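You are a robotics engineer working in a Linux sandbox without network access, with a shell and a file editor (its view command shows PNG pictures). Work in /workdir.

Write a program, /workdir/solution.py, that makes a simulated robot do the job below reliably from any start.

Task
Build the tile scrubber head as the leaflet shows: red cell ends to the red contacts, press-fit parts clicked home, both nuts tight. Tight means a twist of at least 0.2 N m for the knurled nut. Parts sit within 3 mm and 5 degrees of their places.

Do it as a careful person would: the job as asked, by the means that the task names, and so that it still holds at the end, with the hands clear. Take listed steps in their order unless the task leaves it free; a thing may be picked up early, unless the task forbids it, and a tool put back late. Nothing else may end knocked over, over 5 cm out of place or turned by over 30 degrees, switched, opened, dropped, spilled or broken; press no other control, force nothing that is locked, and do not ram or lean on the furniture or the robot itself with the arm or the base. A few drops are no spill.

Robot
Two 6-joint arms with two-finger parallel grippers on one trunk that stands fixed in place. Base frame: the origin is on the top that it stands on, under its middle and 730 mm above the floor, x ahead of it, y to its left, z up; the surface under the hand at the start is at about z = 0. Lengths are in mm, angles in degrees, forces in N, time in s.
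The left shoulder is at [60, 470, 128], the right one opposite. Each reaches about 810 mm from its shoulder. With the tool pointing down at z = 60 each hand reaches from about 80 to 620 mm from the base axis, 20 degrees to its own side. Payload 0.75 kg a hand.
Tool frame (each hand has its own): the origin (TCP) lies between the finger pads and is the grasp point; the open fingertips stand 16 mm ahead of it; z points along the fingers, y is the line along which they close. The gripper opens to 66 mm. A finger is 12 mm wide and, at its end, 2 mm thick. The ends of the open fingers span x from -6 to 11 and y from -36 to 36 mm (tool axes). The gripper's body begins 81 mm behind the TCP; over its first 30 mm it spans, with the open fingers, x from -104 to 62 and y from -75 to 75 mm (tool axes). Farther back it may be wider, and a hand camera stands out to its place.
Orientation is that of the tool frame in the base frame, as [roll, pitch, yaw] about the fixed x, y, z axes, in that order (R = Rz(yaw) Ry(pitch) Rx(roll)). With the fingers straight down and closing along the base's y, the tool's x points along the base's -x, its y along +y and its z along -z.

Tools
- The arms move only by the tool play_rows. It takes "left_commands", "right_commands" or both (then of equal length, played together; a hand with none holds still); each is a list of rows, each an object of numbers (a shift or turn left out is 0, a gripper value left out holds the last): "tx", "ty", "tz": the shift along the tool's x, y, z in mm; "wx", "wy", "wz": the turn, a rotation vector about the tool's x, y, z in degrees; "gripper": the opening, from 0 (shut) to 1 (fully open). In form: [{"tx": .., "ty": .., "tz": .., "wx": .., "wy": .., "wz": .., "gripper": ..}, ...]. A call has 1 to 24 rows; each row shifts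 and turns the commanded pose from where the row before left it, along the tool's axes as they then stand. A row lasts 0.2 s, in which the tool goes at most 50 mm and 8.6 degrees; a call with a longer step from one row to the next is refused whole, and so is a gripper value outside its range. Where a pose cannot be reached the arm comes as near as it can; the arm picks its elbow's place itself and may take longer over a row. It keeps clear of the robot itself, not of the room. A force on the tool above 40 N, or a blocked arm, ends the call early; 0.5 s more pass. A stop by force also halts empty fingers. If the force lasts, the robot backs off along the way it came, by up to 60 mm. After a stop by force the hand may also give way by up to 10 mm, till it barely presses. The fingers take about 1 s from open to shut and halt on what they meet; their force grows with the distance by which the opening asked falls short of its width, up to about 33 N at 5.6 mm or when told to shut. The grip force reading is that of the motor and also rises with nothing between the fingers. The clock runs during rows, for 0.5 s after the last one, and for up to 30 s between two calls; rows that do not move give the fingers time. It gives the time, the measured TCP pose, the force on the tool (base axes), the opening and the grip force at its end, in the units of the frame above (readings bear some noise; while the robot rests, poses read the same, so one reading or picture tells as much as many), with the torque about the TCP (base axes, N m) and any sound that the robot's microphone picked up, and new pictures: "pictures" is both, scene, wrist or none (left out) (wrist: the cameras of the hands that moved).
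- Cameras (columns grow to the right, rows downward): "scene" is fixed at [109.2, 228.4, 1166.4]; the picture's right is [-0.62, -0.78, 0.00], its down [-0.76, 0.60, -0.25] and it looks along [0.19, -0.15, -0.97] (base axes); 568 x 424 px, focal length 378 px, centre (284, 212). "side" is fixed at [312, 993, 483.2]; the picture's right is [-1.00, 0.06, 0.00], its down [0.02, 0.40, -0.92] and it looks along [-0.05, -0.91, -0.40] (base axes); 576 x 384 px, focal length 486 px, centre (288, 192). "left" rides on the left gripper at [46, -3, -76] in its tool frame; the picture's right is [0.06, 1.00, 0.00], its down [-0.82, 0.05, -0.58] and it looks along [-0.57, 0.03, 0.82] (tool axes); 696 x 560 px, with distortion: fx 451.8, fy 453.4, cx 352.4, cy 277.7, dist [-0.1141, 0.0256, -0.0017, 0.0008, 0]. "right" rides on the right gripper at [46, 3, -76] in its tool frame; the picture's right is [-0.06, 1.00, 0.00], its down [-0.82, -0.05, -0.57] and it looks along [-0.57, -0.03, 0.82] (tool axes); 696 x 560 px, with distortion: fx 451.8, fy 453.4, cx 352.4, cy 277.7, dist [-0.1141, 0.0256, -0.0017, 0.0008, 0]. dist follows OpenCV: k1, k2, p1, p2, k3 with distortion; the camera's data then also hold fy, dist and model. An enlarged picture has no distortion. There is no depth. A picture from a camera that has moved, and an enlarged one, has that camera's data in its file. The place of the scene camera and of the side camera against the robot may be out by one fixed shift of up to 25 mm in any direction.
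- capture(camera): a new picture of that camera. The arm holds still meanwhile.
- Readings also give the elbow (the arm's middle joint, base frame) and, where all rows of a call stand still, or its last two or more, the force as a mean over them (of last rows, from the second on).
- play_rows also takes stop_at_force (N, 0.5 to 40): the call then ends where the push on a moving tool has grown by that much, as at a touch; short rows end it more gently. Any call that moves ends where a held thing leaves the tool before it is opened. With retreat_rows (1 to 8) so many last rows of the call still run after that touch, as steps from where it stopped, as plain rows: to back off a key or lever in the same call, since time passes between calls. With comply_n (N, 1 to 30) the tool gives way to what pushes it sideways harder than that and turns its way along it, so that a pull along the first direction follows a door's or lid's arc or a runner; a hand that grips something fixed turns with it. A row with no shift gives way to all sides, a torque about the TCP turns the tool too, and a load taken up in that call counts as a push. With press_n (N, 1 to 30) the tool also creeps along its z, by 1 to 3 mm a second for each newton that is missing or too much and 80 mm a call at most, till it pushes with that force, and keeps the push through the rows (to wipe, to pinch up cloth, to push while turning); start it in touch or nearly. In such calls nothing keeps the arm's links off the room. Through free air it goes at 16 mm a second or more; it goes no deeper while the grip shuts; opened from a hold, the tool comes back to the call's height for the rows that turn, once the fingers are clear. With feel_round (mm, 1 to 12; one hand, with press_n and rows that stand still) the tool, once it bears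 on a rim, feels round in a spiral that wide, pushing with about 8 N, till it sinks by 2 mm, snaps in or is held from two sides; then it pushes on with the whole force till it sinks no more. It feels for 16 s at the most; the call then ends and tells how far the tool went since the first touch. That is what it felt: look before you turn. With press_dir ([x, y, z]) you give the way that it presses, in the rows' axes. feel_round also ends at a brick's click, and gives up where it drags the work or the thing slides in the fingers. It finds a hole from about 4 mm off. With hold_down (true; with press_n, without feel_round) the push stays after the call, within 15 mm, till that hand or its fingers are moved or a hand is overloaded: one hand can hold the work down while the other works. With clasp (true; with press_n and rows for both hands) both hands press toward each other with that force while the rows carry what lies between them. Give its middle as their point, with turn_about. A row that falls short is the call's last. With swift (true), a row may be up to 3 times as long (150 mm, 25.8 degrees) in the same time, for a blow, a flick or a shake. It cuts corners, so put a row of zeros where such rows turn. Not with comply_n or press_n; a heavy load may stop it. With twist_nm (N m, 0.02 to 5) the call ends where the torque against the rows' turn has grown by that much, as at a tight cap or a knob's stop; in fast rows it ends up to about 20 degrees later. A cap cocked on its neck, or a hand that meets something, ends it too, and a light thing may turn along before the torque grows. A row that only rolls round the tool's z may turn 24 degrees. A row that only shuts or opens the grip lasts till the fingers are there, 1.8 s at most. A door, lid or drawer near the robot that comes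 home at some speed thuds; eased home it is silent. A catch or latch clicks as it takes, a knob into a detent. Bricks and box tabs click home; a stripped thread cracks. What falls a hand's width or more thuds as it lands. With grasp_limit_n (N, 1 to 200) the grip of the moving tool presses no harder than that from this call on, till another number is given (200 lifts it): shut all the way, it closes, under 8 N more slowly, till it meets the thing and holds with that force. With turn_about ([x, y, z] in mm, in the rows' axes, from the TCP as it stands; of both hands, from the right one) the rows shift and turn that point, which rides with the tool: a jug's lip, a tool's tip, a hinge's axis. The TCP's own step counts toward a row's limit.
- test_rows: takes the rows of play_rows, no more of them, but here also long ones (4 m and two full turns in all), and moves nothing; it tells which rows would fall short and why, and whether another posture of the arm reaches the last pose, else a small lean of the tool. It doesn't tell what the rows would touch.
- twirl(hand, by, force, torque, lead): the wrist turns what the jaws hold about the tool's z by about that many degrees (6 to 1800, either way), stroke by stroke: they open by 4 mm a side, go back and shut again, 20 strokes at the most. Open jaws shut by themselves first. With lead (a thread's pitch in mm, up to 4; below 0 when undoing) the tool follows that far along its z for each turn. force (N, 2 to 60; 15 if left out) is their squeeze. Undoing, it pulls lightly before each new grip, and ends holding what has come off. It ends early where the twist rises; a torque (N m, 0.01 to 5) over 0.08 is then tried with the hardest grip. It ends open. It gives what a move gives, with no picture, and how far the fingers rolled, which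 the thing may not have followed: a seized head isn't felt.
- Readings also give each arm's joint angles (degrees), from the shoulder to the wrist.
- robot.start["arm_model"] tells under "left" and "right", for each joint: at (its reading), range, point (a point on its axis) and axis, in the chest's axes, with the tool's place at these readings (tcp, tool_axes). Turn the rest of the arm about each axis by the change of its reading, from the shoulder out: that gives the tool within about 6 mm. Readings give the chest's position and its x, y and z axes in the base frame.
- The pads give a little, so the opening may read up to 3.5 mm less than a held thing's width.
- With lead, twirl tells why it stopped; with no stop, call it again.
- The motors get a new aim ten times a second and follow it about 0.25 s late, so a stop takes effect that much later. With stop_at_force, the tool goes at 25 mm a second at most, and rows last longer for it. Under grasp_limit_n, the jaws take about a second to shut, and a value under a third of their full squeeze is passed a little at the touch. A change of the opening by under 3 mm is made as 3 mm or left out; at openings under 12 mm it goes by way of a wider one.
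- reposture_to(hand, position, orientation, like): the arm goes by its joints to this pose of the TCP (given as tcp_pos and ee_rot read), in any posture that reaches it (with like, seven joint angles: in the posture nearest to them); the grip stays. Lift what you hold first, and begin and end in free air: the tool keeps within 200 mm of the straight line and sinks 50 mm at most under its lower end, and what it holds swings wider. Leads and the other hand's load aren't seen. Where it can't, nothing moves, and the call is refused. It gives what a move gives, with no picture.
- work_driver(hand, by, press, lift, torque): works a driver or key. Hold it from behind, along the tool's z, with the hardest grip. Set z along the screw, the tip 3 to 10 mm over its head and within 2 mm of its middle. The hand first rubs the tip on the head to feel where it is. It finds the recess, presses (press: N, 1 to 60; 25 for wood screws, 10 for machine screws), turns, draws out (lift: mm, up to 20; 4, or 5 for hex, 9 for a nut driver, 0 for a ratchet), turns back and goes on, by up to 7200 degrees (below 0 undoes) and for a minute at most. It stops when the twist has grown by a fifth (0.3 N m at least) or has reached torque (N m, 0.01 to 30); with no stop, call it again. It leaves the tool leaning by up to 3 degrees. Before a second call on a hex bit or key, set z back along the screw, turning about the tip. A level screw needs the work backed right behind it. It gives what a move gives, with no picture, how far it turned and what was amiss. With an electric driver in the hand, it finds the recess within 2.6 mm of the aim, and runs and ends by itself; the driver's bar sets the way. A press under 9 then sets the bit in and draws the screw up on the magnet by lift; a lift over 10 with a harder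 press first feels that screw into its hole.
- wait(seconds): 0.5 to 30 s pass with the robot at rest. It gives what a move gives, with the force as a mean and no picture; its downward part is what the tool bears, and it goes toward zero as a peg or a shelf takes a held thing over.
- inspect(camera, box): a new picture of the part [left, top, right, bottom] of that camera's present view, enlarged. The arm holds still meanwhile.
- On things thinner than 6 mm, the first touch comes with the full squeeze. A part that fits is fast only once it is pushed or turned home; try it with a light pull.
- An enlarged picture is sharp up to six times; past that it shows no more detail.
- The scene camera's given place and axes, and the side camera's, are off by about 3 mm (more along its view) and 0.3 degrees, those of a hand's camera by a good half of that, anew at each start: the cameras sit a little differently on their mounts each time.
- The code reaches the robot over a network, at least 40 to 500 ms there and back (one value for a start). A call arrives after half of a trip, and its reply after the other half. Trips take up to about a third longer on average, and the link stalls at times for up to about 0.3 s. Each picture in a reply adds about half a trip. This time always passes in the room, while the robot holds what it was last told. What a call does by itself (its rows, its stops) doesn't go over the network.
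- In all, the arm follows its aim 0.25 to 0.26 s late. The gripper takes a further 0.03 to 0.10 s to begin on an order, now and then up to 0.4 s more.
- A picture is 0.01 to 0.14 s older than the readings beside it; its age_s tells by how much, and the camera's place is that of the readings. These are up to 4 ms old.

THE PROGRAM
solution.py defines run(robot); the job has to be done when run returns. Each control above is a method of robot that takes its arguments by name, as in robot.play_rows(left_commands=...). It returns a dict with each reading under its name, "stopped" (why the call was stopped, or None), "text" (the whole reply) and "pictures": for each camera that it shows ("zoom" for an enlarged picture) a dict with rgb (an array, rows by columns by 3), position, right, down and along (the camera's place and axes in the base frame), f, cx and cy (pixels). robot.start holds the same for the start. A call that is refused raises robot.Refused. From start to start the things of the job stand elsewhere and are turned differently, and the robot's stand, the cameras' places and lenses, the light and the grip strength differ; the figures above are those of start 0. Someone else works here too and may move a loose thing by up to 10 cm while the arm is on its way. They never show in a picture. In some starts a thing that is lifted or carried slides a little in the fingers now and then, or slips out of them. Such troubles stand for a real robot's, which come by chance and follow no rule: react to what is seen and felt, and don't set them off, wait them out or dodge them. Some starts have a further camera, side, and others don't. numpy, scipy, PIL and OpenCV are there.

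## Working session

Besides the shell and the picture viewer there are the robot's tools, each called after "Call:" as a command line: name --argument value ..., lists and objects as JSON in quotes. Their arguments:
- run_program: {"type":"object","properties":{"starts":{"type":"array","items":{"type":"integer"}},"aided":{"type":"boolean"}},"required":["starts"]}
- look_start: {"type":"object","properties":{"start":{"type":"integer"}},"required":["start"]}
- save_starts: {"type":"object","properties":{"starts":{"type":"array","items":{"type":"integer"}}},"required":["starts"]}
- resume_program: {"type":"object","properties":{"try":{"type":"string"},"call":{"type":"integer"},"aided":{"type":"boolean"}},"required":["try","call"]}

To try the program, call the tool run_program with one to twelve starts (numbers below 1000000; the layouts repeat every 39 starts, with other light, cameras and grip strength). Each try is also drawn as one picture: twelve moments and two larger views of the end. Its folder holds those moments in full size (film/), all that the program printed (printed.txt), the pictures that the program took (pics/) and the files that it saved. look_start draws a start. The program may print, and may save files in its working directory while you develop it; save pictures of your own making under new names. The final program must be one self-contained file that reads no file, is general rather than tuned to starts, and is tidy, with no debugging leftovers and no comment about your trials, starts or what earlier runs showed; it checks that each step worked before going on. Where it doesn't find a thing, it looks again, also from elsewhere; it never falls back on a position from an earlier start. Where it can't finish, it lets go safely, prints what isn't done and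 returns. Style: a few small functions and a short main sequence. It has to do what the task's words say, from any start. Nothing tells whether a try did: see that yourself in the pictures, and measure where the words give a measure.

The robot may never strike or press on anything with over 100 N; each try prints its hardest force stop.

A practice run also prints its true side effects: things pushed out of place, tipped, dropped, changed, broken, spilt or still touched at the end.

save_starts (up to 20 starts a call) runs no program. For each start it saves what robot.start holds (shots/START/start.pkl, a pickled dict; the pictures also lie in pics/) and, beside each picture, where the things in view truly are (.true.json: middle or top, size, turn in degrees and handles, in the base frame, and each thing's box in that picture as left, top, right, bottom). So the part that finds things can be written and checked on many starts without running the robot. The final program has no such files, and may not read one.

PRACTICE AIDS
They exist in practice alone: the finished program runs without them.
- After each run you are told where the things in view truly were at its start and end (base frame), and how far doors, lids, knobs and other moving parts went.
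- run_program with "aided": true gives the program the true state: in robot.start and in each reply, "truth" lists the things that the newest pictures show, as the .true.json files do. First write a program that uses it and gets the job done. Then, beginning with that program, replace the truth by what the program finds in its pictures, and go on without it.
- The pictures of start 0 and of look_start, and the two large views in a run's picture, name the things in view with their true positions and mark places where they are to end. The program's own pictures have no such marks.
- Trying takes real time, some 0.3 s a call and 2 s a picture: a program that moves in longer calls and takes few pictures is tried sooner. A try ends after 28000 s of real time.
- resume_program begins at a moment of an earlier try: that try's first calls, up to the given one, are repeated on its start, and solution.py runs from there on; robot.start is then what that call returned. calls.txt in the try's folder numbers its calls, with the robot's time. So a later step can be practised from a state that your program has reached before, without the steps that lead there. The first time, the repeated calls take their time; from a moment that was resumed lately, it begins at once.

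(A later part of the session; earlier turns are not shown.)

```bash
cd /workdir && cat src/e_find.py src/f_arm.py
```

```text
# ---------------------------------------------------------------- heights, and finding parts

class Terrain:
    """The height of everything over the table, on a grid of millimetres."""
    CORNER, CELLS = np.array([-520, -700]), np.array([880, 1400])

    def __init__(self, pieces, under=None):
        self.heights = np.full(self.CELLS, TABLE, np.float32) if under is None else under.heights.copy()
        for shape, pose in pieces:
            planes, starts = shape.planes
            for solid, faces in zip(shape.solids, np.split(planes, starts[1:])):
                normals = faces[:, :3] @ pose[:3, :3].T
                self.raise_to(apply(pose, solid), normals, faces[:, 3] - normals @ pose[:3, 3])

    def raise_to(self, corners, normals, offsets):
        low, high = self.cells(corners.min(axis=0)), self.cells(corners.max(axis=0)) + 1
        x, y = np.ogrid[low[0]:high[0], low[1]:high[1]]
        top, bottom = np.full(high - low, np.inf), np.full(high - low, -np.inf)
        for (a, b, c), offset in zip(normals, offsets):
            z = -(a * (x + self.CORNER[0]) + b * (y + self.CORNER[1]) + offset) / (c if abs(c) > 1e-4 else 1e-4)
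            top, bottom = (np.minimum(top, z), bottom) if c > -1e-4 else (top, np.maximum(bottom, z))
        patch = self.heights[low[0]:high[0], low[1]:high[1]]
        np.maximum(patch, top, out=patch, where=top >= bottom, casting="unsafe")

    def cells(self, points):
        return np.clip(points[..., :2] - self.CORNER + 0.5, 0, self.CELLS - 1).astype(np.int32)

    def grown(self, margin):
        wider = Terrain([], self)
        wider.heights = cv2.dilate(self.heights, cv2.getStructuringElement(cv2.MORPH_ELLIPSE, (2 * margin + 1,) * 2))
        return wider

    def clearance(self, points):
        """The least height over the terrain in each set of points."""
        cells = self.cells(points)
        return (points[..., 2] - self.heights[cells[..., 0], cells[..., 1]]).min(axis=-1)

    def levels(self, point, radius):
        """The heights that are common round a point, the commonest first."""
        cells = self.cells(point + np.vstack([circle(radius * share, 0, (0, 0), 12) for share in (0.3, 0.7, 1.0)]))
        return [level for level, count in collections.Counter(self.heights[tuple(cells.T)].round()).most_common(3) if count > 1]


def grounded(view, kind, poses, terrain=None, level=0.0):
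    """The poses, slid along the line of sight till the part touches the terrain, or else the level."""
    poses = poses.copy()
    corners = kind.corners @ poses[:, :3, :3].swapaxes(1, 2)
    sight = poses[:, :3, 3] + poses[:, :3, :3] @ kind.middle - view.pose[:3, 3]
    for _ in range(2):
        points = corners + poses[:, None, :3, 3]
        height = np.clip(terrain.clearance(points) if terrain else points[..., 2].min(axis=1) - level, -40, 40)
        poses[:, :3, 3] -= sight * (height / np.minimum(sight[:, 2], -0.3 * norm(sight)))[:, None]
    return poses


def support(kind, pose, terrain):
    """The height of the terrain under a part's core."""
    middle = apply(pose, kind.middle)
    return -float(terrain.clearance((middle + 0.7 * (apply(pose, kind.skin) - middle)) * (1, 1, 0)))


def matched(kind, pose, like):
    """The same placing of a part, spun about its axis till it is most like another pose."""
    local = pose[:3, :3].T @ like[:3, :3]
    spin = math.degrees(math.atan2(local[1, 0] - local[0, 1], local[0, 0] + local[1, 1]))
    return pose @ frame(rotation=rz(180 * round(spin / 180) if kind.boxy else spin))


def posed(kind, middle, rotations):
    poses = np.tile(np.eye(4), (len(rotations), 1, 1))
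    poses[:, :3, :3], poses[:, :3, 3] = rotations, middle - rotations @ kind.middle
    return poses


def cover(view, kind, like, poses, reach):
    """Shifts each pose by up to reach (mm) to where its outline best covers the part's colours; gives covers and poses."""
    middle = apply(poses[0], kind.middle)
    scale, inner = view.scale_at(middle), 24
    outer = inner + math.ceil(16 * reach / kind.radius)
    half = round(outer / 16 * kind.radius * scale)
    zoom, centre = outer / half, view.pixels(middle).round()
    crop = cv2.warpAffine(like, np.c_[np.eye(2), half - centre], (2 * half, 2 * half), flags=cv2.INTER_NEAREST)
    patch = cv2.resize(crop, (2 * outer, 2 * outer), interpolation=cv2.INTER_AREA)
    outlines = [(view.pixels(solid @ poses[:, :3, :3].swapaxes(1, 2) + poses[:, None, :3, 3]) - centre + 0.5) * zoom + inner - 0.5
                for solid in kind.rough.solids]
    covers, poses = np.zeros(len(poses)), poses.copy()
    for index, pose in enumerate(poses):
        template = np.zeros((2 * inner, 2 * inner), np.float32)
        for outline in outlines:
            fill(template, outline[index], 1)
        _, best, _, place = cv2.minMaxLoc(cv2.matchTemplate(patch, template, cv2.TM_CCORR))
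        covers[index] = best / (math.pi * 16 ** 2)
        pose[:3, 3] += view.pose[:3, :2] @ (np.array(place) + inner - outer) / zoom / scale
    return covers, poses


def polish(view, kind, pose, stiffness):
    """The fit of a part's full shape, teeth and all, from a pose that is nearly right."""
    reaches = np.maximum(view.scale_at(pose[:3, 3]) * np.array([1.2, 0.8, 0.6, 0.5, 0.4]), 2)
    starts = [pose @ frame(rotation=rz(90 * k / kind.teeth)) for k in range(4)] if kind.teeth else [pose]
    best = max((refine(view, kind.shape, start, start, stiffness, reaches[:2]) for start in starts), key=lambda fit: fit.evidence)
    return refine(view, kind.shape, best.pose, best.pose, stiffness, reaches[2:])


def rated(view, kind, like, fits):
    """The fits, the best first; their merit joins what the edges and the colours tell."""
    covers, _ = cover(view, kind, like, np.array([fit.pose for fit in fits]), 1.0)
    for fit, share in zip(fits, covers):
        fit.cover = share
        fit.merit = fit.evidence / (2 * math.pi * kind.radius) + share + fit.score
    return sorted(fits, key=lambda fit: -fit.merit)


def track(view, kind, like, poses, reach, stiffness, tries=3):
    """The best fit of a part within reach (mm) of one of these poses, led by its edges."""
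    scale = view.scale_at(apply(poses[0], kind.middle))
    stride, count = 2 + (scale > 2) + (reach * scale > 45), math.ceil(tries / len(poses))
    places = [(score, shifted(pose, view.pose[:3, :2] @ shift / scale))
              for pose in poses for score, shift in best_shifts(view, kind.rough, pose, int(reach * scale), stride, count)]
    starts = [poses[0], *(pose for _, pose in sorted(places, key=lambda place: -place[0])[:tries])]
    reaches, unlike = np.maximum(min(kind.radius, 30) * scale * np.array([0.16, 0.11, 0.08]), 2.5), []
    for fit in rated(view, kind, like, [refine(view, kind.rough, pose, pose, stiffness, reaches) for pose in starts]):
        if all(norm(gap(other, matched(kind, fit.pose, other)) / (2, 2, 4, 8, 8, 8)) > 1 for other in unlike):
            unlike.append(fit.pose)
    return rated(view, kind, like, [polish(view, kind, pose, stiffness) for pose in unlike[:5]])[0]


def search(view, kind, like, poses, reach, stiffness, tries):
    """The best fit of a part within reach (mm) of one of these poses, led first by its colours."""
    covers, poses = cover(view, kind, like, poses, reach)
    return track(view, kind, like, poses[np.argsort(-covers)[:8 * tries]], 2 + 0.12 * kind.radius, stiffness, tries)


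def seeds(view, kind, like, scale):
    """Pixels where the part's colours gather in a sharp spot of its size, the clearest first."""
    step = max(1, int(kind.radius * scale / 6))
    own, sharp = (cv2.resize(layer, None, fx=1 / step, fy=1 / step, interpolation=cv2.INTER_AREA) for layer in (like.clip(0), view.sharp))
    sigma = 0.45 * kind.radius * scale / step
    spots = cv2.GaussianBlur(own, (0, 0), sigma) - cv2.GaussianBlur(own, (0, 0), 2.2 * sigma)
    y, x = np.nonzero((spots == cv2.dilate(spots, np.ones((5, 5)))) & (spots > 0.08))
    clearness = spots * np.minimum(cv2.GaussianBlur(sharp, (0, 0), 1.5 * sigma) * kind.radius * scale, 3)
    return (np.c_[x, y][np.argsort(-clearness[y, x])] + 0.5) * step - 0.5


def recognise(view, kind, like, point, terrain, method=search):
    """The best fit of a loose part at a point: in one of its rests, unless it clearly leans."""
    def fit_of(rotations, tilt, tries, handicap, **ground):
        poses = grounded(view, kind, posed(kind, point, rotations), **ground)
        fit = method(view, kind, like, poses, 0.5 * kind.radius, firmness((6, 6, 3), (tilt, tilt, 10)), tries)
        lowest = apply(fit.pose, kind.corners)
        astray = lowest[:, 2].min() - ground["level"] if "level" in ground else terrain.clearance(lowest)
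        fit.merit -= handicap + 0.05 * max(0, abs(astray) - 3 * view.pose[2, 3] / 200)
        fit.merit -= 0.35 * ("level" in ground and abs(support(kind, fit.pose, terrain) - ground["level"]) > 2)
        return fit

    levels = terrain.levels(point, kind.radius + 6)
    fits = [fit_of(kind.headings(rest, min(15, 600 / kind.radius)), 0.4, 4, 0.07 * (index > 0), level=level)
            for index, rest in enumerate(kind.rests) for level in levels]
    if kind.radius < 100:
        fits.append(fit_of(kind.attitudes, 10, 14, 0.12 if len(levels) > 1 else 0.35, terrain=terrain))
    return max(fits, key=lambda fit: fit.merit)


def locate(view, kind, terrain, wanted, around, known=(), most=3):
    """Fits of a loose part at those spots of its colours for which wanted(point) holds, the best first."""
    like, fits = view.likeness(kind.colours), []
    for shape, pose in known:
        view.paint(like, shape, pose, -1)
    spots = seeds(view, kind, like, view.scale_at(around))
    for point in filter(wanted, view.on_plane(spots, around[2]) if len(spots) else []):
        explained = any(fit.merit > 0.9 and norm(apply(fit.pose, kind.middle) - point) < 1.1 * kind.radius for fit in fits)
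        if len(fits) < most and not explained:
            fits.append(recognise(view, kind, like, point, terrain))
    return sorted(fits, key=lambda fit: -fit.merit)


def resting(kind, pose, terrain):
    """The pose as it is if the part lies flat in one of its rests, or None if it leans."""
    up, middle = pose[2, :3], apply(pose, kind.middle)
    for rest in kind.rests:
        across = rest[2, :2] * np.sign(rest[2, :2] @ up[:2]) if kind.boxy else unit(up[:2]) * norm(rest[2, :2])
        own = np.r_[across, rest[2, 2]]
        if own @ up > math.cos(math.radians(1.5 + 60 / kind.radius)):
            flat = posed(kind, middle, (turn(np.degrees(np.cross(pose[:3, :3] @ own, UP))) @ pose[:3, :3])[None])[0]
            drop = support(kind, flat, terrain) - apply(flat, kind.corners)[:, 2].min()
            return shifted(flat, drop * UP) if abs(drop) < 7 else None
# ---------------------------------------------------------------- the arms

OPEN, TIP, PAD = 66.0, 15.6, 3.3  # widest opening; the fingertips' place along the tool's z, and their middle along its x
PARK = np.array([99.0, -17, 106, 0, 91, -90])
LOWEST, HIGHEST = np.array([[-60, -45, 25, -100, 25, -155], [140, 66, 150, 100, 122, 155]])
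LAGS = np.array([[-0.2, -2.5, -0.75, -0.2, -0.27, -0.22], [0.2, -0.25, 0.05, 0.2, 0.27, 0.22]])  # aim less joint, falling and rising
TRUST = np.array([0.25, 0.5, 0.15, 0.25, 0.25, 0.25])  # share of a joint's miss that is put down to its lag
STROKE = np.array([0.25, 0.7, 1.0, 0.5, 0.5, 0.5])  # degrees of travel after which it trails evenly
SPRING = np.array([6.0, 5.4, 5.0, 1.5, 1.0, 0.5])  # N m for each degree
LASTING = np.array([1, 1, 1, 3, 3, 3, 15, 15, 4.0])  # spread of the errors in the joints' zeros and the stand's place
PASSING = np.array([0.1, 0.15, 0.15, 0.25, 0.25, 0.25])  # spread of the joint errors that change with the posture
FINGER_SECTIONS = np.array([(TIP, -1.7, 8.5, 1.2), (-42, -13, 21, 21), (-45, -20, 27, 23), (-52, -24, 29, 24), (-76, -20, 20, 24)])


class Setback(Exception):
    """A step went wrong in a way that a fresh try may mend."""


def finger_shape(side):
    shape, sections = Shape(), [box((x0, x1), (0, side * thick), [z]) for z, x0, x1, thick in FINGER_SECTIONS]
    return shape.solid(sections[0] + sections[1]).solid(sum(sections[1:], []))


def fingertips(width):
    """The outline of both fingertips as the hand's camera sees it."""
    shape = Shape(1.0).solid(box((0, 1), (0, 1), (-101, -100)))
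    for side in (-1, 1):
        near, far = (8.54, side * width / 2, TIP), (-1.66, side * width / 2, TIP)
        shape.line(near, far, weight=2).line(far, (-7.7, far[1], -20)).line(near, (16.33, near[1] + side * 13.2, -20))
    return shape


def lattice(spacing, *spans):
    """Points on the surface of a box."""
    points = np.array(box(*(np.linspace(low, high, math.ceil((high - low) / spacing) + 1) for low, high in spans)))
    return points[(np.isclose(points, points.min(axis=0)) | np.isclose(points, points.max(axis=0))).any(axis=1)]


def finger_points():
    """Points round both shut fingers."""
    rims = []
    for z in (TIP, 12, 8, 4, 0, -5, -10, -16, -22, -28, -35, -45, -52, -64):
        x0, x1, thick = (np.interp(-z, -FINGER_SECTIONS[:, 0], column) for column in FINGER_SECTIONS.T[1:])
        rim = lattice(5 if z > -25 else 9, (x0, x1), (0.01, thick))
        rims += [np.c_[rim * (1, side), np.full(len(rim), z)] for side in (-1, 1)]
    return np.vstack(rims).astype(np.float32)


FINGERS, FINGER_POINTS = [finger_shape(-1), finger_shape(1)], finger_points()
BODY_POINTS = np.vstack([lattice(14, (-33, 33), (-76, 76), (-102, -74)), lattice(14, (38, 62), (-22, 22), (-96, -73)),
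                         lattice(21, (-120, -60), (-37, 37), (-138, -93)),
                         *(circle(38, z, (0, 0), 10) for z in range(-240, -110, 25))]).astype(np.float32)


def headroom(terrain, tools, points, opening=0.0):
    """The least height over the terrain of points that ride with the tool; the opening spreads them along its y."""
    tools = tools.astype(np.float32)
    spread = np.sign(points[:, 1]) * np.asarray(opening, np.float32)[..., None] / 2
    return terrain.clearance(points @ tools[..., :3, :3].swapaxes(-1, -2) + tools[..., None, :3, 3]
                             + spread[..., None] * tools[..., None, :3, 1])


def burden(joints):
    """How the arm's reach scales each joint's lag."""
    reach = math.sin(math.radians(joints[1] + 11)) + math.sin(math.radians(joints[1] + joints[2]))
    return np.array([1, 0.25 + 0.42 * reach, 1, 1, 1, 1])


def row_between(start, end):
    local = inv(start) @ end
    return dict(zip(("tx", "ty", "tz", "wx", "wy", "wz"), np.r_[local[:3, 3], turn_of(local)].round(5).tolist()))


def eased(count):
    return (1 - np.cos(np.linspace(0, math.pi, count + 1)[1:, None])) / 2


class Arm:
    """One arm: where its tool truly is, as pictures have shown, and how to aim its soft joints."""

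    def __init__(self, robot, hand):
        self.robot, self.hand, self.side = robot, hand, SIDE[hand]
        self.origin = np.zeros(3)
        self.errors, self.spread = np.zeros(15), np.diag(np.r_[LASTING, PASSING] ** 2)
        self.joints = inverse(hand, self.read_pose(robot.start))
        self.aim, self.lags = self.joints, LAGS.copy()
        self.load, self.hold, self.sounds = None, None, ""
        self.take(robot.start)
        self.mount = self.true_mount(robot.start["pictures"][hand])

    def read_pose(self, reply):
        return frame(reply[f"{self.hand}_tcp_pos"], Rotation.from_euler("xyz", reply[f"{self.hand}_ee_rot"], degrees=True).as_matrix())

    def take(self, reply):
        joints = inverse(self.hand, self.read_pose(reply))
        kept = np.r_[np.ones(9), np.full(6, 0.9 * math.exp(-norm(joints - self.joints) / 20))]
        self.errors = self.errors * kept
        self.spread = self.spread * np.outer(kept, kept) + np.diag((1 - kept ** 2) * np.r_[LASTING, PASSING] ** 2)
        self.reply, self.joints, self.width = reply, joints, reply[f"{self.hand}_gripper_width"]
        self.sounds += str(reply.get("heard") or "")

    def true_mount(self, picture):
        """The camera's pose in the tool's frame, set right by the fingertips in its picture."""
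        view, tips = View(picture, inv(self.read_pose(self.reply)) @ camera_pose(picture)), fingertips(self.width)
        starts = [frame(view.pose[:3, :3] @ [*shift / view.scale_at(UP * TIP), depth])
                  for _, shift in best_shifts(view, tips, np.eye(4), 30, 2, 4) for depth in (-3, 0, 3)]
        fit = max((refine(view, tips, start, np.eye(4), firmness(1.7, 0.15), (8, 6, 4, 3, 2)) for start in starts), key=lambda f: f.score)
        return inv(fit.pose) @ view.pose if fit.score > 0.5 else view.pose

    # -- where the tool is

    def tool(self, joints=None):
        """The tool's true pose in the world at these joint readings, or at the present ones."""
        joints = (self.joints if joints is None else joints) + self.errors[:6] + self.errors[9:]
        return shifted(forward(self.hand, joints)[0], self.errors[6:9] - self.origin)

    def solve(self, poses):
        """The joint readings at which the tool truly has these poses."""
        return inverse(self.hand, frame(self.origin - self.errors[6:9]) @ poses) - self.errors[:6] - self.errors[9:]

    def levers(self, point):
        """How each of the errors moves a point that rides with the tool."""
        joints = jacobian(self.hand, self.joints + self.errors[:6], point + self.origin - self.errors[6:9])
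        return np.hstack([joints, np.eye(6, 3), joints])

    def doubt(self, pose):
        """Covariance of where a thing that truly has this pose appears to the hand's camera."""
        levers = self.levers(pose[:3, 3])
        return levers @ self.spread @ levers.T

    def learn(self, fit, pose, spread):
        """Takes in a fit of a thing whose pose is known to within spread; gives the thing's likeliest pose."""
        levers, total = self.levers(pose[:3, 3]), self.doubt(pose) + spread
        pose = nudged(pose, spread @ np.linalg.solve(total, gap(pose, fit.pose)))
        gain, seen = self.spread @ levers.T @ np.linalg.inv(self.doubt(pose)), inv(self.tool()) @ fit.pose
        for _ in range(3):
            self.errors = self.errors + gain @ gap(self.tool() @ seen, pose)
        shrink = np.linalg.solve(fit.information @ total + np.eye(6), fit.information)
        self.spread = self.spread - self.spread @ levers.T @ shrink @ levers @ self.spread
        return pose

    def fingers(self):
        """The fingers, as screens for a view."""
        return [(shape, self.tool() @ frame((0, side * self.width / 2, 0)), 1.2) for shape, side in zip(FINGERS, (-1, 1))]

    # -- moving

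    def play(self, aims, opening=None, at=0, look=False, **options):
        """Sends the aim through these joint angles, setting the opening at one of them; with look, it ends in a picture."""
        rows, pose = [], forward(self.hand, self.aim)[0]
        for number, aim in enumerate([*aims, *aims[-1:] * look]):
            start, step = pose, gap(pose, forward(self.hand, aim)[0])
            count = int(max(norm(step[:3]) / 49, norm(step[3:]) / 8.4)) + 1
            for index in range(count):
                last, pose = pose, nudged(start, step * (index + 1) / count)
                rows.append(row_between(last, pose))
            if opening is not None and number == at:
                rows[-count]["gripper"] = float(np.clip(opening / OPEN, 0, 1))
        for first in range(0, len(rows), 24):
            self.send(rows[first:first + 24], look and first + 24 >= len(rows), **options)
            if self.reply["stopped"]:
                self.aim = self.joints
                raise Setback(self.reply["stopped"])
        self.aim = aims[-1]

    def send(self, rows, look, **options):
        self.take(self.robot.play_rows(**{f"{self.hand}_commands": rows}, pictures="wrist" if look else "none", **options))

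    def reposture(self, joints):
        """Goes to these joint angles through free air, and so sets the aim afresh."""
        pose = forward(self.hand, joints)[0]
        self.take(self.robot.reposture_to(hand=self.hand, position=pose[:3, 3].tolist(), like=np.insert(joints, 2, 0).tolist(),
                                          orientation=Rotation.from_matrix(pose[:3, :3]).as_euler("xyz", degrees=True).tolist()))
        self.aim = joints

    def lag(self, joints, way):
        """How far the aim has to lead joints that turn these ways (1, -1, or 0 at rest) against friction and weight."""
        return (self.lags[0] * (1 - way) + self.lags[1] * (1 + way)) / 2 * burden(joints)

    def lead(self, path, lead, push=0.0):
        """The aims that draw the joints along a path, from the lead that they have, with a downward push (N); and the last ways."""
        aims, last, way = [], self.joints, np.zeros(6)
        bearing = -math.degrees(1e-3) * self.levers(apply(self.tool(), (0, 0, TIP)))[2, :6] / SPRING
        for joints in path:
            way = np.where(np.abs(joints - last) > 0.01, np.sign(joints - last), way)
            wanted = self.lag(joints, way) + push * bearing
            if np.abs(wanted - lead).max() > 0.9:
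                aims.append(last + lead + 0.8 * (wanted - lead))
            aims.append(joints + wanted)
            last, lead = joints, wanted
        return aims, way

    def follow(self, path, opening=None, push=0.0, free=True, look=False):
        """Leads the joints along a path; in free air, where they end tells of their lags."""
        aims, way = self.lead(path, self.aim - self.joints, push)
        self.play(aims, opening, look=look)
        if free:
            self.lags += np.array([way < 0, way > 0]) * TRUST * np.clip(path[-1] - self.joints, -1, 1) / burden(self.joints)

    def line(self, goal, stride):
        """The joint path of a straight move of the tool, with at most stride millimetres a row."""
        start = self.tool()
        step = gap(start, goal)
        shares = eased(max(2, math.ceil(1.5 * max(norm(step[:3]) / stride, norm(step[3:]) / 7))))
        return self.solve(np.array([nudged(start, step * share) for share in shares]))

    def stroke(self, goal, point=(0, 0, TIP), lean=1.3, look=False):
        """Brings a point of the tool down on its place in a nearby pose. The elbow moves in jerks: it stays if the tool may lean so far."""
        end, weights = self.solve(goal), np.array([20, 20, 20, 1, 1, 1])[:, None]
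        levers = jacobian(self.hand, end + self.errors[:6], apply(goal, point) + self.origin - self.errors[6:9])
        others = np.linalg.lstsq(np.delete(weights * levers, 2, axis=1), -(weights * levers)[:, 2], rcond=None)[0]
        sparing = np.insert(others, 2, 1) * (self.joints - end)[2]
        if norm(levers[3:] @ sparing) < lean:
            end = end + sparing
        change = end - self.joints
        stroke = np.sign(change) * STROKE * (np.abs(change) > 0.12 * STROKE)
        stroke[1] = STROKE[1]
        end = np.where(stroke == 0, self.joints, end)
        way_there = np.linspace(self.joints, end - stroke, math.ceil(np.abs(change).max() / 2) + 1)[1:]
        self.follow([*way_there, end - 0.6 * stroke, end - 0.2 * stroke, end], look=look)

    def settle(self, goal, within, look=False):
        """Makes up to three strokes, till the fingertips are that near (along x, y, z) to where a nearby pose has them."""
        for _ in range(3):
            if norm(apply(goal - self.tool(), (0, 0, TIP)) / within) > 1:
                self.stroke(goal, look=look)

    def raised(self, joints, height):
        """These joint angles, with the tool that much higher by a turn of the shoulder alone."""
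        return joints + np.eye(6)[1] * height / jacobian(self.hand, joints, forward(self.hand, joints)[0][:3, 3])[2, 1]

    def dip(self, depth, push, look=True):
        """Lowers the tool by the shoulder alone, with a push (N) on top."""
        self.follow(np.linspace(self.joints, self.raised(self.joints, -depth), math.ceil(depth / 2) + 2)[1:], push=push, free=False, look=look)

    def let_go(self, opening, rise):
        """Takes all push off the joints, opens the fingers that far, lifts the hand and looks."""
        rest = self.lag(self.joints, 0)
        lift, _ = self.lead(self.line(shifted(self.tool(), rise * UP), 10), rest)
        self.load = None if opening is not None else self.load
        self.play([(self.aim + self.joints + rest) / 2, self.joints + rest, self.joints + rest, *lift], opening, at=2, look=True)

    def set_fingers(self, opening):
        self.play([self.aim], opening)

    def roll(self, angle, pace, opening, sink=0.0, look=False, **options):
        """Sets the fingers, lowers the aim by sink and rolls the tool about its z at that many degrees a row; True if it was stopped."""
        count, aim = min(22, math.ceil(abs(angle) / pace)), self.raised(self.aim, -sink)
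        down = [row_between(forward(self.hand, self.aim)[0], forward(self.hand, aim)[0])] * bool(sink)
        self.send([{"gripper": opening / OPEN}, *down, *[{"wz": angle / count}] * count, *[{"wz": 0.0}] * look], look, **options)
        self.aim = np.r_[aim[:5], self.joints[5] if self.reply["stopped"] else aim[5] + self.side * angle]
        return bool(self.reply["stopped"])

    def picture(self):
        """The hand's picture from the last move, or else a new one."""
        if self.hand not in (self.reply.get("pictures") or {}):
            self.send([{"tz": 0.0}], True)
        return self.reply["pictures"][self.hand]

    def margin(self, terrain, tools, opening):
        """The least height over the terrain of the hand and its load, at each of these tool poses."""
        heights = [headroom(terrain, tools, FINGER_POINTS, opening), headroom(terrain, tools, BODY_POINTS)]
        if self.load:
            heights.append(headroom(terrain, tools, apply(self.hold, self.load.kind.skin).astype(np.float32)))
        return np.min(heights, axis=0)

    def way_up(self, terrain, joints, opening):
        """Joint path from a pose straight up till the hand and its load are in the clear."""
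        tool = self.tool(joints)
        rise = float(np.clip(6 - self.margin(terrain, tool, opening), 0, 120))
        return [joints, *(self.solve(shifted(tool, UP * height)) for height in np.linspace(0, rise, math.ceil(rise / 8) + 1)[1:])]

    def travel(self, terrain, goal, opening=None, look=True):
        """Goes up, over and down to these joint angles, well clear of the terrain."""
        width = max(self.width, opening or 0)
        up, down = self.way_up(terrain, self.joints, self.width), self.way_up(terrain, goal, width)[::-1]
        options = []
        for lift in (0, 3, 6, 10, 15, 21, 28, 36):
            corners = [up[-1], *(end - np.eye(6)[1] * np.clip(end[1] - PARK[1], 0, lift) for end in (up[-1], down[0])), down[0]]
            path = self.paced(corners, 0.3)
            tools = np.array([self.tool(joints) for joints in path])
            room = np.minimum(self.margin(terrain, tools, width), self.margin(BLANKET, tools, width)).clip(-80)
            wanted = [room[end] + 0.3 * norm(tools[:, :3, 3] - tools[end, :3, 3]) + 0.3 * norm(path - path[end]) for end in (0, -1)]
            options.append(((np.minimum(np.minimum(*wanted), 22) - room).max(), corners))
            if options[-1][0] < 1.5:
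                break
        over = min(options, key=lambda option: option[0])[1]
        rise, fall = (list(self.paced(leg, 0.3)) if len(leg) > 1 else [] for leg in (up, down))
        if rise and opening is not None:
            self.follow(rise, free=False)
        self.follow([*rise * (opening is None), *self.paced(over, 0.97), *fall, goal], opening, look=look)

    def paced(self, corners, pace):
        """The rows of a joint path, at that share of the top speed, with an eased start and end."""
        dense = np.vstack([corners[0], *(np.linspace(a, b, int(norm(b - a) / 6) + 2)[1:] for a, b in zip(corners, corners[1:]))])
        tools = [forward(self.hand, joints)[0] for joints in dense]
        steps = np.array([gap(a, b) for a, b in zip(tools, tools[1:])])
        rows = np.r_[0, np.cumsum(np.maximum(norm(steps[:, :3]) / 45, norm(steps[:, 3:]) / 8.2) / pace + 1e-6)]
        speeds = np.minimum(np.arange(1, math.ceil(rows[-1]) + 3) / 2.5, 1)
        times = np.cumsum(np.minimum(speeds, speeds[::-1]))
        return np.column_stack([np.interp(times * rows[-1] / times[-1], rows, column) for column in dense.T])


BLANKET = Terrain([])
BLANKET.heights[:] = 40.0
```

```bash
cd /workdir && cat src/h_bench.py
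```

```text
# ---------------------------------------------------------------- the bench: what is where

def blocks(*boxes):
    shape = Shape()
    for corners in boxes:
        shape.solid(corners)
    return shape


BOARD = blocks(box((-160, 168.5), (-449, 449), (TABLE, 0)), *(box((k * 74, k * 85), (-103, 103), (0, 10)) for k in (-1, 1)),
               *(box((-58, 58), (k * 121, k * 131), (0, 10)) for k in (-1, 1)),
               *(box((-134, -110), (k * 60 - 34, k * 60 + 34), (0, 4.1)) for k in (-1, 1)))
FENCES = blocks(box((168, 360), (-280, 345), [TABLE]) + box((253, 360), (-280, 345), [133]) + box([360], (-280, 345), [320]),
                box((175, 360), (335, 530), (TABLE, 12)), box((285, 360), (-700, 700), (TABLE, 900)),
                box((-520, 360), (-700, -603), (TABLE, 900)))
SURROUNDS = blocks(box((185, 330), (-700, 700), (TABLE, 0)), box((-400, 330), (-700, -598), (TABLE, 0)),
                   box((-400, 330), (602, 700), (TABLE - 1, TABLE)), box((171, 330), (-280, 320), (TABLE, 0)))
BOARD_POINTS = np.array(box(range(-150, 160, 20), range(-440, 450, 20), [0.0]))
KIN = [[PLATE], [RING], [DISC], [LOCK], [DRIVE], [CELL], [IDLER], [MODULE], [MOTOR], [NUT, FUSE, PINION]]  # alike in colour
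OUTLOOKS = np.array([(0, 0, 0), (-100, 520, 0), (80, 500, 0), (90, 260, 0), (-150, 260, 0), (-200, 0, 0), (120, -20, 0), (-150, -260, 0),
                     (90, -260, 0), (80, -480, 0), (-100, -500, 0)], float)
STILL = np.zeros((6, 6))


def variance(shift, angle):
    return np.linalg.inv(firmness(shift, angle))


class Part:
    def __init__(self, kind, pose):
        self.kind, self.pose = kind, pose

    @property
    def middle(self):
        return apply(self.pose, self.kind.middle)


def pieces(parts):
    return [(part.kind.rough, part.pose) for part in parts]


def realigned(view, pose, shift):
    """The pose, swung about the camera till it has moved by that many pixels."""
    eye, swing = view.pose[:3, 3], turn(np.degrees(view.pose[:3, :3] @ [-shift[1], shift[0], 0] / view.focal[0]))
    return frame(eye + swing @ (pose[:3, 3] - eye), swing @ pose[:3, :3])


def enlarged(robot, scene, points, fineness=1.4):
    """One picture of the part of the scene around these points, pieced together from enlargements."""
    zoom = min(6.0, fineness / scene.scale_at(points.mean(axis=0)))
    pixels = np.clip(scene.pixels(points), 0, scene.size - 1)
    low, high, tile = np.floor(pixels.min(axis=0)), pixels.max(axis=0) + 1, np.floor(scene.size / zoom)
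    canvas = np.zeros((*np.ceil((high - low) * zoom).astype(int)[::-1], 3), np.uint8)
    centre = (scene.centre + 0.5 - low) * zoom
    for cell in np.unique((pixels - low) // (tile - 2), axis=0):
        corner = np.minimum(low + cell * (tile - 2), scene.size - tile)
        piece = robot.inspect(camera="scene", box=[*map(int, corner), *map(int, corner + tile)])["pictures"]["zoom"]
        k = zoom * scene.focal[0] / piece["f"]
        shift = centre - k * np.array([piece["cx"], piece["cy"]]) + 0.5 * (k - 1)
        cv2.warpAffine(piece["rgb"], np.c_[k * np.eye(2), shift], canvas.shape[1::-1], canvas, borderMode=cv2.BORDER_TRANSPARENT)
    return dict(rgb=canvas, f=zoom * scene.focal[0], cx=centre[0], cy=centre[1])


def rough_housing(scene):
    """The housing's place in the base frame, from the teal of its rim."""
    points = np.array(box(range(200, 600, 20), range(-400, 400, 20), [-TABLE]))
    scene.board = scene.tone_at(points)
    spots = scene.on_plane(np.argwhere(scene.likeness(dict(teal=1)) > 0)[:, ::-1], RIM - TABLE - 10)
    for _ in range(2):
        near = (np.abs(points[:, None, :2] - spots[:, :2]) < (85, 132)).all(axis=2)
        best = points[near.sum(axis=1).argmax()]
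        points = best + box(range(-40, 41, 4), range(-40, 41, 4), [0])
    inside = spots[(np.abs(spots[:, :2] - best[:2]) < (100, 150)).all(axis=1)]
    return frame((*np.percentile(inside[:, :2], (3, 97), axis=0).mean(axis=0), -TABLE))


def identify(view, kinds, wanted, floor, known):
    """Those of the wanted parts (kinds alike in colour) that a view shows."""
    spots = []
    for kind in kinds:
        on_table = lambda point: -310 < point[0] < 200 and abs(point[1]) < 600
        for fit in locate(view, kind, floor, on_table, 10 * UP, known, len(wanted) + 3) if kind in wanted else []:
            middle = apply(fit.pose, kind.middle)
            spot = next((spot for place, spot in spots if norm(place[:2] - middle[:2]) < 1.2 * min(kind.radius, 45)), None)
            if spot is None:
                spots.append((middle, {kind: fit}))
            else:
                spot.setdefault(kind, fit)
    merits = np.array([[spot[kind].merit + spot[kind].score if kind in spot else 0 for _, spot in spots] for kind in wanted])
    pairs = zip(*linear_sum_assignment(np.maximum(merits, 0.6), maximize=True))
    return [Part(wanted[row], spots[column][1][wanted[row]].pose) for row, column in pairs if merits[row, column] > 0.6]


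class Bench:
    """The arms, the housing with what is fitted to it, and the loose parts."""

    def __init__(self, robot):
        self.robot, self.arms = robot, [Arm(robot, hand) for hand in SIDE]
        self.loose, self.fitted, self.phantoms, self.seats, self.tones, self.busy = [], [], [], [], {}, None
        self.origin = self.scene_pose = None

    def assembly(self):
        return Group([(HOUSING, np.eye(4)), *pieces(self.fitted)])

    def floor(self, parts=()):
        """What a loose part can lie on."""
        return Terrain([(BOARD, np.eye(4)), *self.assembly().pieces, *pieces(parts)])

    def grounds(self, without=None):
        """For each arm, all that it has to clear."""
        common = Terrain([(FENCES, np.eye(4))], self.floor([part for part in self.loose if part is not without]))
        grounds = {}
        for arm in self.arms:
            at = shoulder(arm.hand)[:2]
            robot = Shape().turned([(42, 0, 0), (42, 900, 0)]).turned([(100, 0, 0), (100, 22, 0), (70, 22, 0), (70, 175, 0)], at)
            robot.solid(box((-200, 100), (arm.side * 110, arm.side * 700), (0, 600)))
            grounds[arm] = Ground(Terrain([(robot, frame(-self.origin))], common))
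        return grounds

    def use(self, arm):
        """Parks the other arm, or both."""
        if self.busy not in (None, arm):
            self.busy.travel(self.grounds()[self.busy].roomy, PARK, look=False)
        self.busy = arm

    # -- the scene camera

    def scene_view(self):
        """The whole bench, enlarged, with the arms parked."""
        self.use(None)
        picture = self.robot.capture(camera="scene")["pictures"]["scene"]
        if self.scene_pose is None:
            self.scene_pose = inv(rough_housing(View(picture))) @ camera_pose(picture)
        area = np.array(box(range(-310, 211, 20), range(-600, 601, 20), [5.0]))
        view = View(enlarged(self.robot, View(picture, self.scene_pose), area), self.scene_pose)
        if self.origin is None:
            self.find_housing(view, camera_pose(picture))
        view.board = self.tones.setdefault("scene", view.tone_at(BOARD_POINTS))
        return view

    def find_housing(self, view, camera):
        starts = [frame(view.on_plane(view.pixels(np.zeros(3)) + shift, 0)[0]) for _, shift in best_shifts(view, HOUSING, np.eye(4), 60, 3, 3)]
        fit = max((refine(view, HOUSING, start, start, firmness(25, (0.3, 0.3, 3)), (6, 4, 3, 2, 2, 2)) for start in starts), key=lambda f: f.score)
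        if fit.score < 0.35:
            self.scene_pose = None
            raise Setback("the housing is not to be seen")
        self.scene_pose = view.pose = inv(fit.pose) @ view.pose
        self.origin = np.r_[(camera @ inv(view.pose))[:2, 3], -TABLE]
        for arm in self.arms:
            arm.origin = self.origin
        redness = [[view.tones[tuple(view.pixels(np.array([x, y + end * 35.2, DECK + 16])).round().astype(int)[::-1])][1]
                    for end in (-1, 1)] for x, y in CRADLES]
        self.seats = leaflet_steps([(-1, 1)[np.argmax(ends)] for ends in redness])

    def survey(self):
        """Finds anew all loose parts, but for those in the housing."""
        view = self.scene_view()
        self.loose = [part for part in self.loose if (np.abs(part.middle[:2]) < (70, 117)).all()]
        self.spot_parts(view, KIN, pieces(self.phantoms) + [(HOUSING, np.eye(4))])

    def missing(self, kinds):
        have = collections.Counter(part.kind for part in self.loose + self.fitted)
        return list((collections.Counter(seat.kind for seat in self.seats if seat.kind in kinds) - have).elements())

    def spot_parts(self, view, groups, ignored=()):
        """Adds those missing parts of these groups that the view shows outside the ignored shapes."""
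        stand = Shape().turned([(125, 0, 0), (125, 70, 0)])
        stands = [(stand, frame(shoulder(hand) * (1, 1, 0) - self.origin)) for hand in SIDE]
        for kinds in filter(self.missing, groups):
            floor = self.floor([part for part in self.loose if part.kind is PLATE])
            tray = PLATE.rough if "grey" in kinds[0].colours else BUSHES
            taken = [(tray if part.kind is PLATE else part.kind.rough, part.pose) for part in self.loose + self.fitted]
            for part in identify(view, kinds, self.missing(kinds), floor, [*stands, *taken, *ignored, (SURROUNDS, np.eye(4))]):
                flat = resting(part.kind, part.pose, floor)
                if flat is None:
                    part.pose = grounded(view, part.kind, part.pose[None], floor)[0]
                else:
                    flat, level = posed(part.kind, part.middle, flat[None, :3, :3]), apply(flat, part.kind.corners)[:, 2].min()
                    part.pose = grounded(view, part.kind, flat, level=level)[0]
                self.loose.append(part)

    # -- the hands' cameras

    def hand_view(self, arm):
        view = View(arm.picture(), arm.tool() @ arm.mount, arm.fingers(), self.tones.get(arm.hand))
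        if arm.load:
            view.screens.append((arm.load.kind.rough, arm.tool() @ arm.hold, 2.5))
        return view

    def register(self, arm, view):
        """Learns where the arm truly is from the assembly in its picture."""
        assembly, place = self.assembly(), np.eye(4)
        stiffness = np.linalg.inv(arm.doubt(place))
        fit = refine(view, assembly, place, place, stiffness, (10, 6, 4, 3, 2))
        for reach in (24, 72):
            if fit.score < 0.55:
                starts = [realigned(view, place, shift) for _, shift in best_shifts(view, assembly, place, reach, 4, 3)]
                fits = [refine(view, assembly, start, place, stiffness, (16, 12, 8, 8, 5, 3, 2)) for start in starts]
                fit = max([fit, *fits], key=lambda fit: fit.score)
        if fit.score > 0.4:
            before = arm.tool()
            arm.learn(fit, place, STILL)
            view.move(arm.tool() @ inv(before))
        return fit.score > 0.4

    def overlook(self, point):
        """The view of a hand's camera from well above a point."""
        options = []
        for arm, ground in self.grounds().items():
            heading = math.degrees(math.atan2(*(point + self.origin - shoulder(arm.hand))[1::-1]))
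            cameras = [frame(point, rz(heading) @ ry(180 - tilt) @ rz(90)) @ frame(-280 * UP) for tilt in range(-10, 50, 5)]
            tools = np.array(cameras) @ inv(arm.mount)
            costs = posture_costs(arm, tools) + 5 * tools[:, 2, :3] @ arm.mount[:3, 2] + 99 * (arm.margin(ground.roomy, tools, OPEN) < 25)
            options.append((costs.min() + (arm is not self.busy), arm, ground, tools[costs.argmin()]))
        _, arm, ground, tool = min(options, key=lambda option: option[0])
        self.use(arm)
        arm.travel(ground.roomy, arm.solve(tool), OPEN)
        return self.hand_view(arm)

    def find(self, kind):
        """Sees to it that a loose part of this kind is known, if need be by looking all over the bench."""
        group = [kinds for kinds in KIN if kind in kinds]
        for point in [None, *OUTLOOKS]:
            if any(part.kind is kind for part in self.loose):
                return
            if point is None:
                self.survey()
            else:
                self.spot_parts(self.overlook(point), group, [(HOUSING, np.eye(4))] * bool(point.any()))
        if not any(part.kind is kind for part in self.loose):
            raise Setback("the part is nowhere to be seen")

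    def calibrate(self, arm):
        """Shows the housing to a hand's camera from several sides."""
        self.use(arm)
        ground, seen = self.grounds()[arm], 0
        for x, y, tilt, lean, spin in ((-50, 70, 15, 0, 0), (-10, 60, 15, 20, 70), (-50, 40, 15, -20, -70), (-70, 90, 10, 0, 20)):
            point = np.array([x, -arm.side * y, 170])
            heading = math.degrees(math.atan2(*(point + self.origin - shoulder(arm.hand))[1::-1]))
            arm.travel(ground.roomy, arm.solve(frame(point, rz(heading) @ rx(lean) @ ry(180 - tilt) @ rz(spin))), OPEN)
            view = self.hand_view(arm)
            if self.register(arm, view):
                self.tones.setdefault(arm.hand, view.tone_at(BOARD_POINTS))
                seen += 1
            if seen == 3:
                return
        if not seen:
            raise Setback(f"the {arm.hand} hand does not see the housing")

    def sight(self, arm, part, thorough):
        """Measures a loose part anew with a hand's camera; False if it is not there."""
        kind, view = part.kind, self.hand_view(arm)
        others = [other for other in self.loose if other is not part]
        floor, like = self.floor([other for other in others if other.kind is PLATE]), view.likeness(kind.colours)
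        if thorough:
            fit = recognise(view, kind, like, part.middle, floor)
        else:
            fit = search(view, kind, like, part.pose[None], 4.0, firmness(2.5, 2.5))
        if thorough and fit.merit < 0.6:
            known = pieces([other for other in others + self.fitted if set(other.kind.colours) & set(kind.colours)])
            near = lambda point: norm(point - part.middle) < 130
            fit = max([fit, *locate(view, kind, floor, near, part.middle, known)], key=lambda fit: fit.merit)
        if fit.merit < 0.4:
            return False
        flat, part.pose = resting(kind, fit.pose, floor), fit.pose
        if flat is not None:
            spread = variance((10, 10, 0.4), (0.3, 0.3, 10))
            fit = refine(view, kind.shape, fit.pose, flat, np.linalg.inv(arm.doubt(flat) + spread), (3, 2))
            part.pose = arm.learn(fit, flat, spread)
        return True
```

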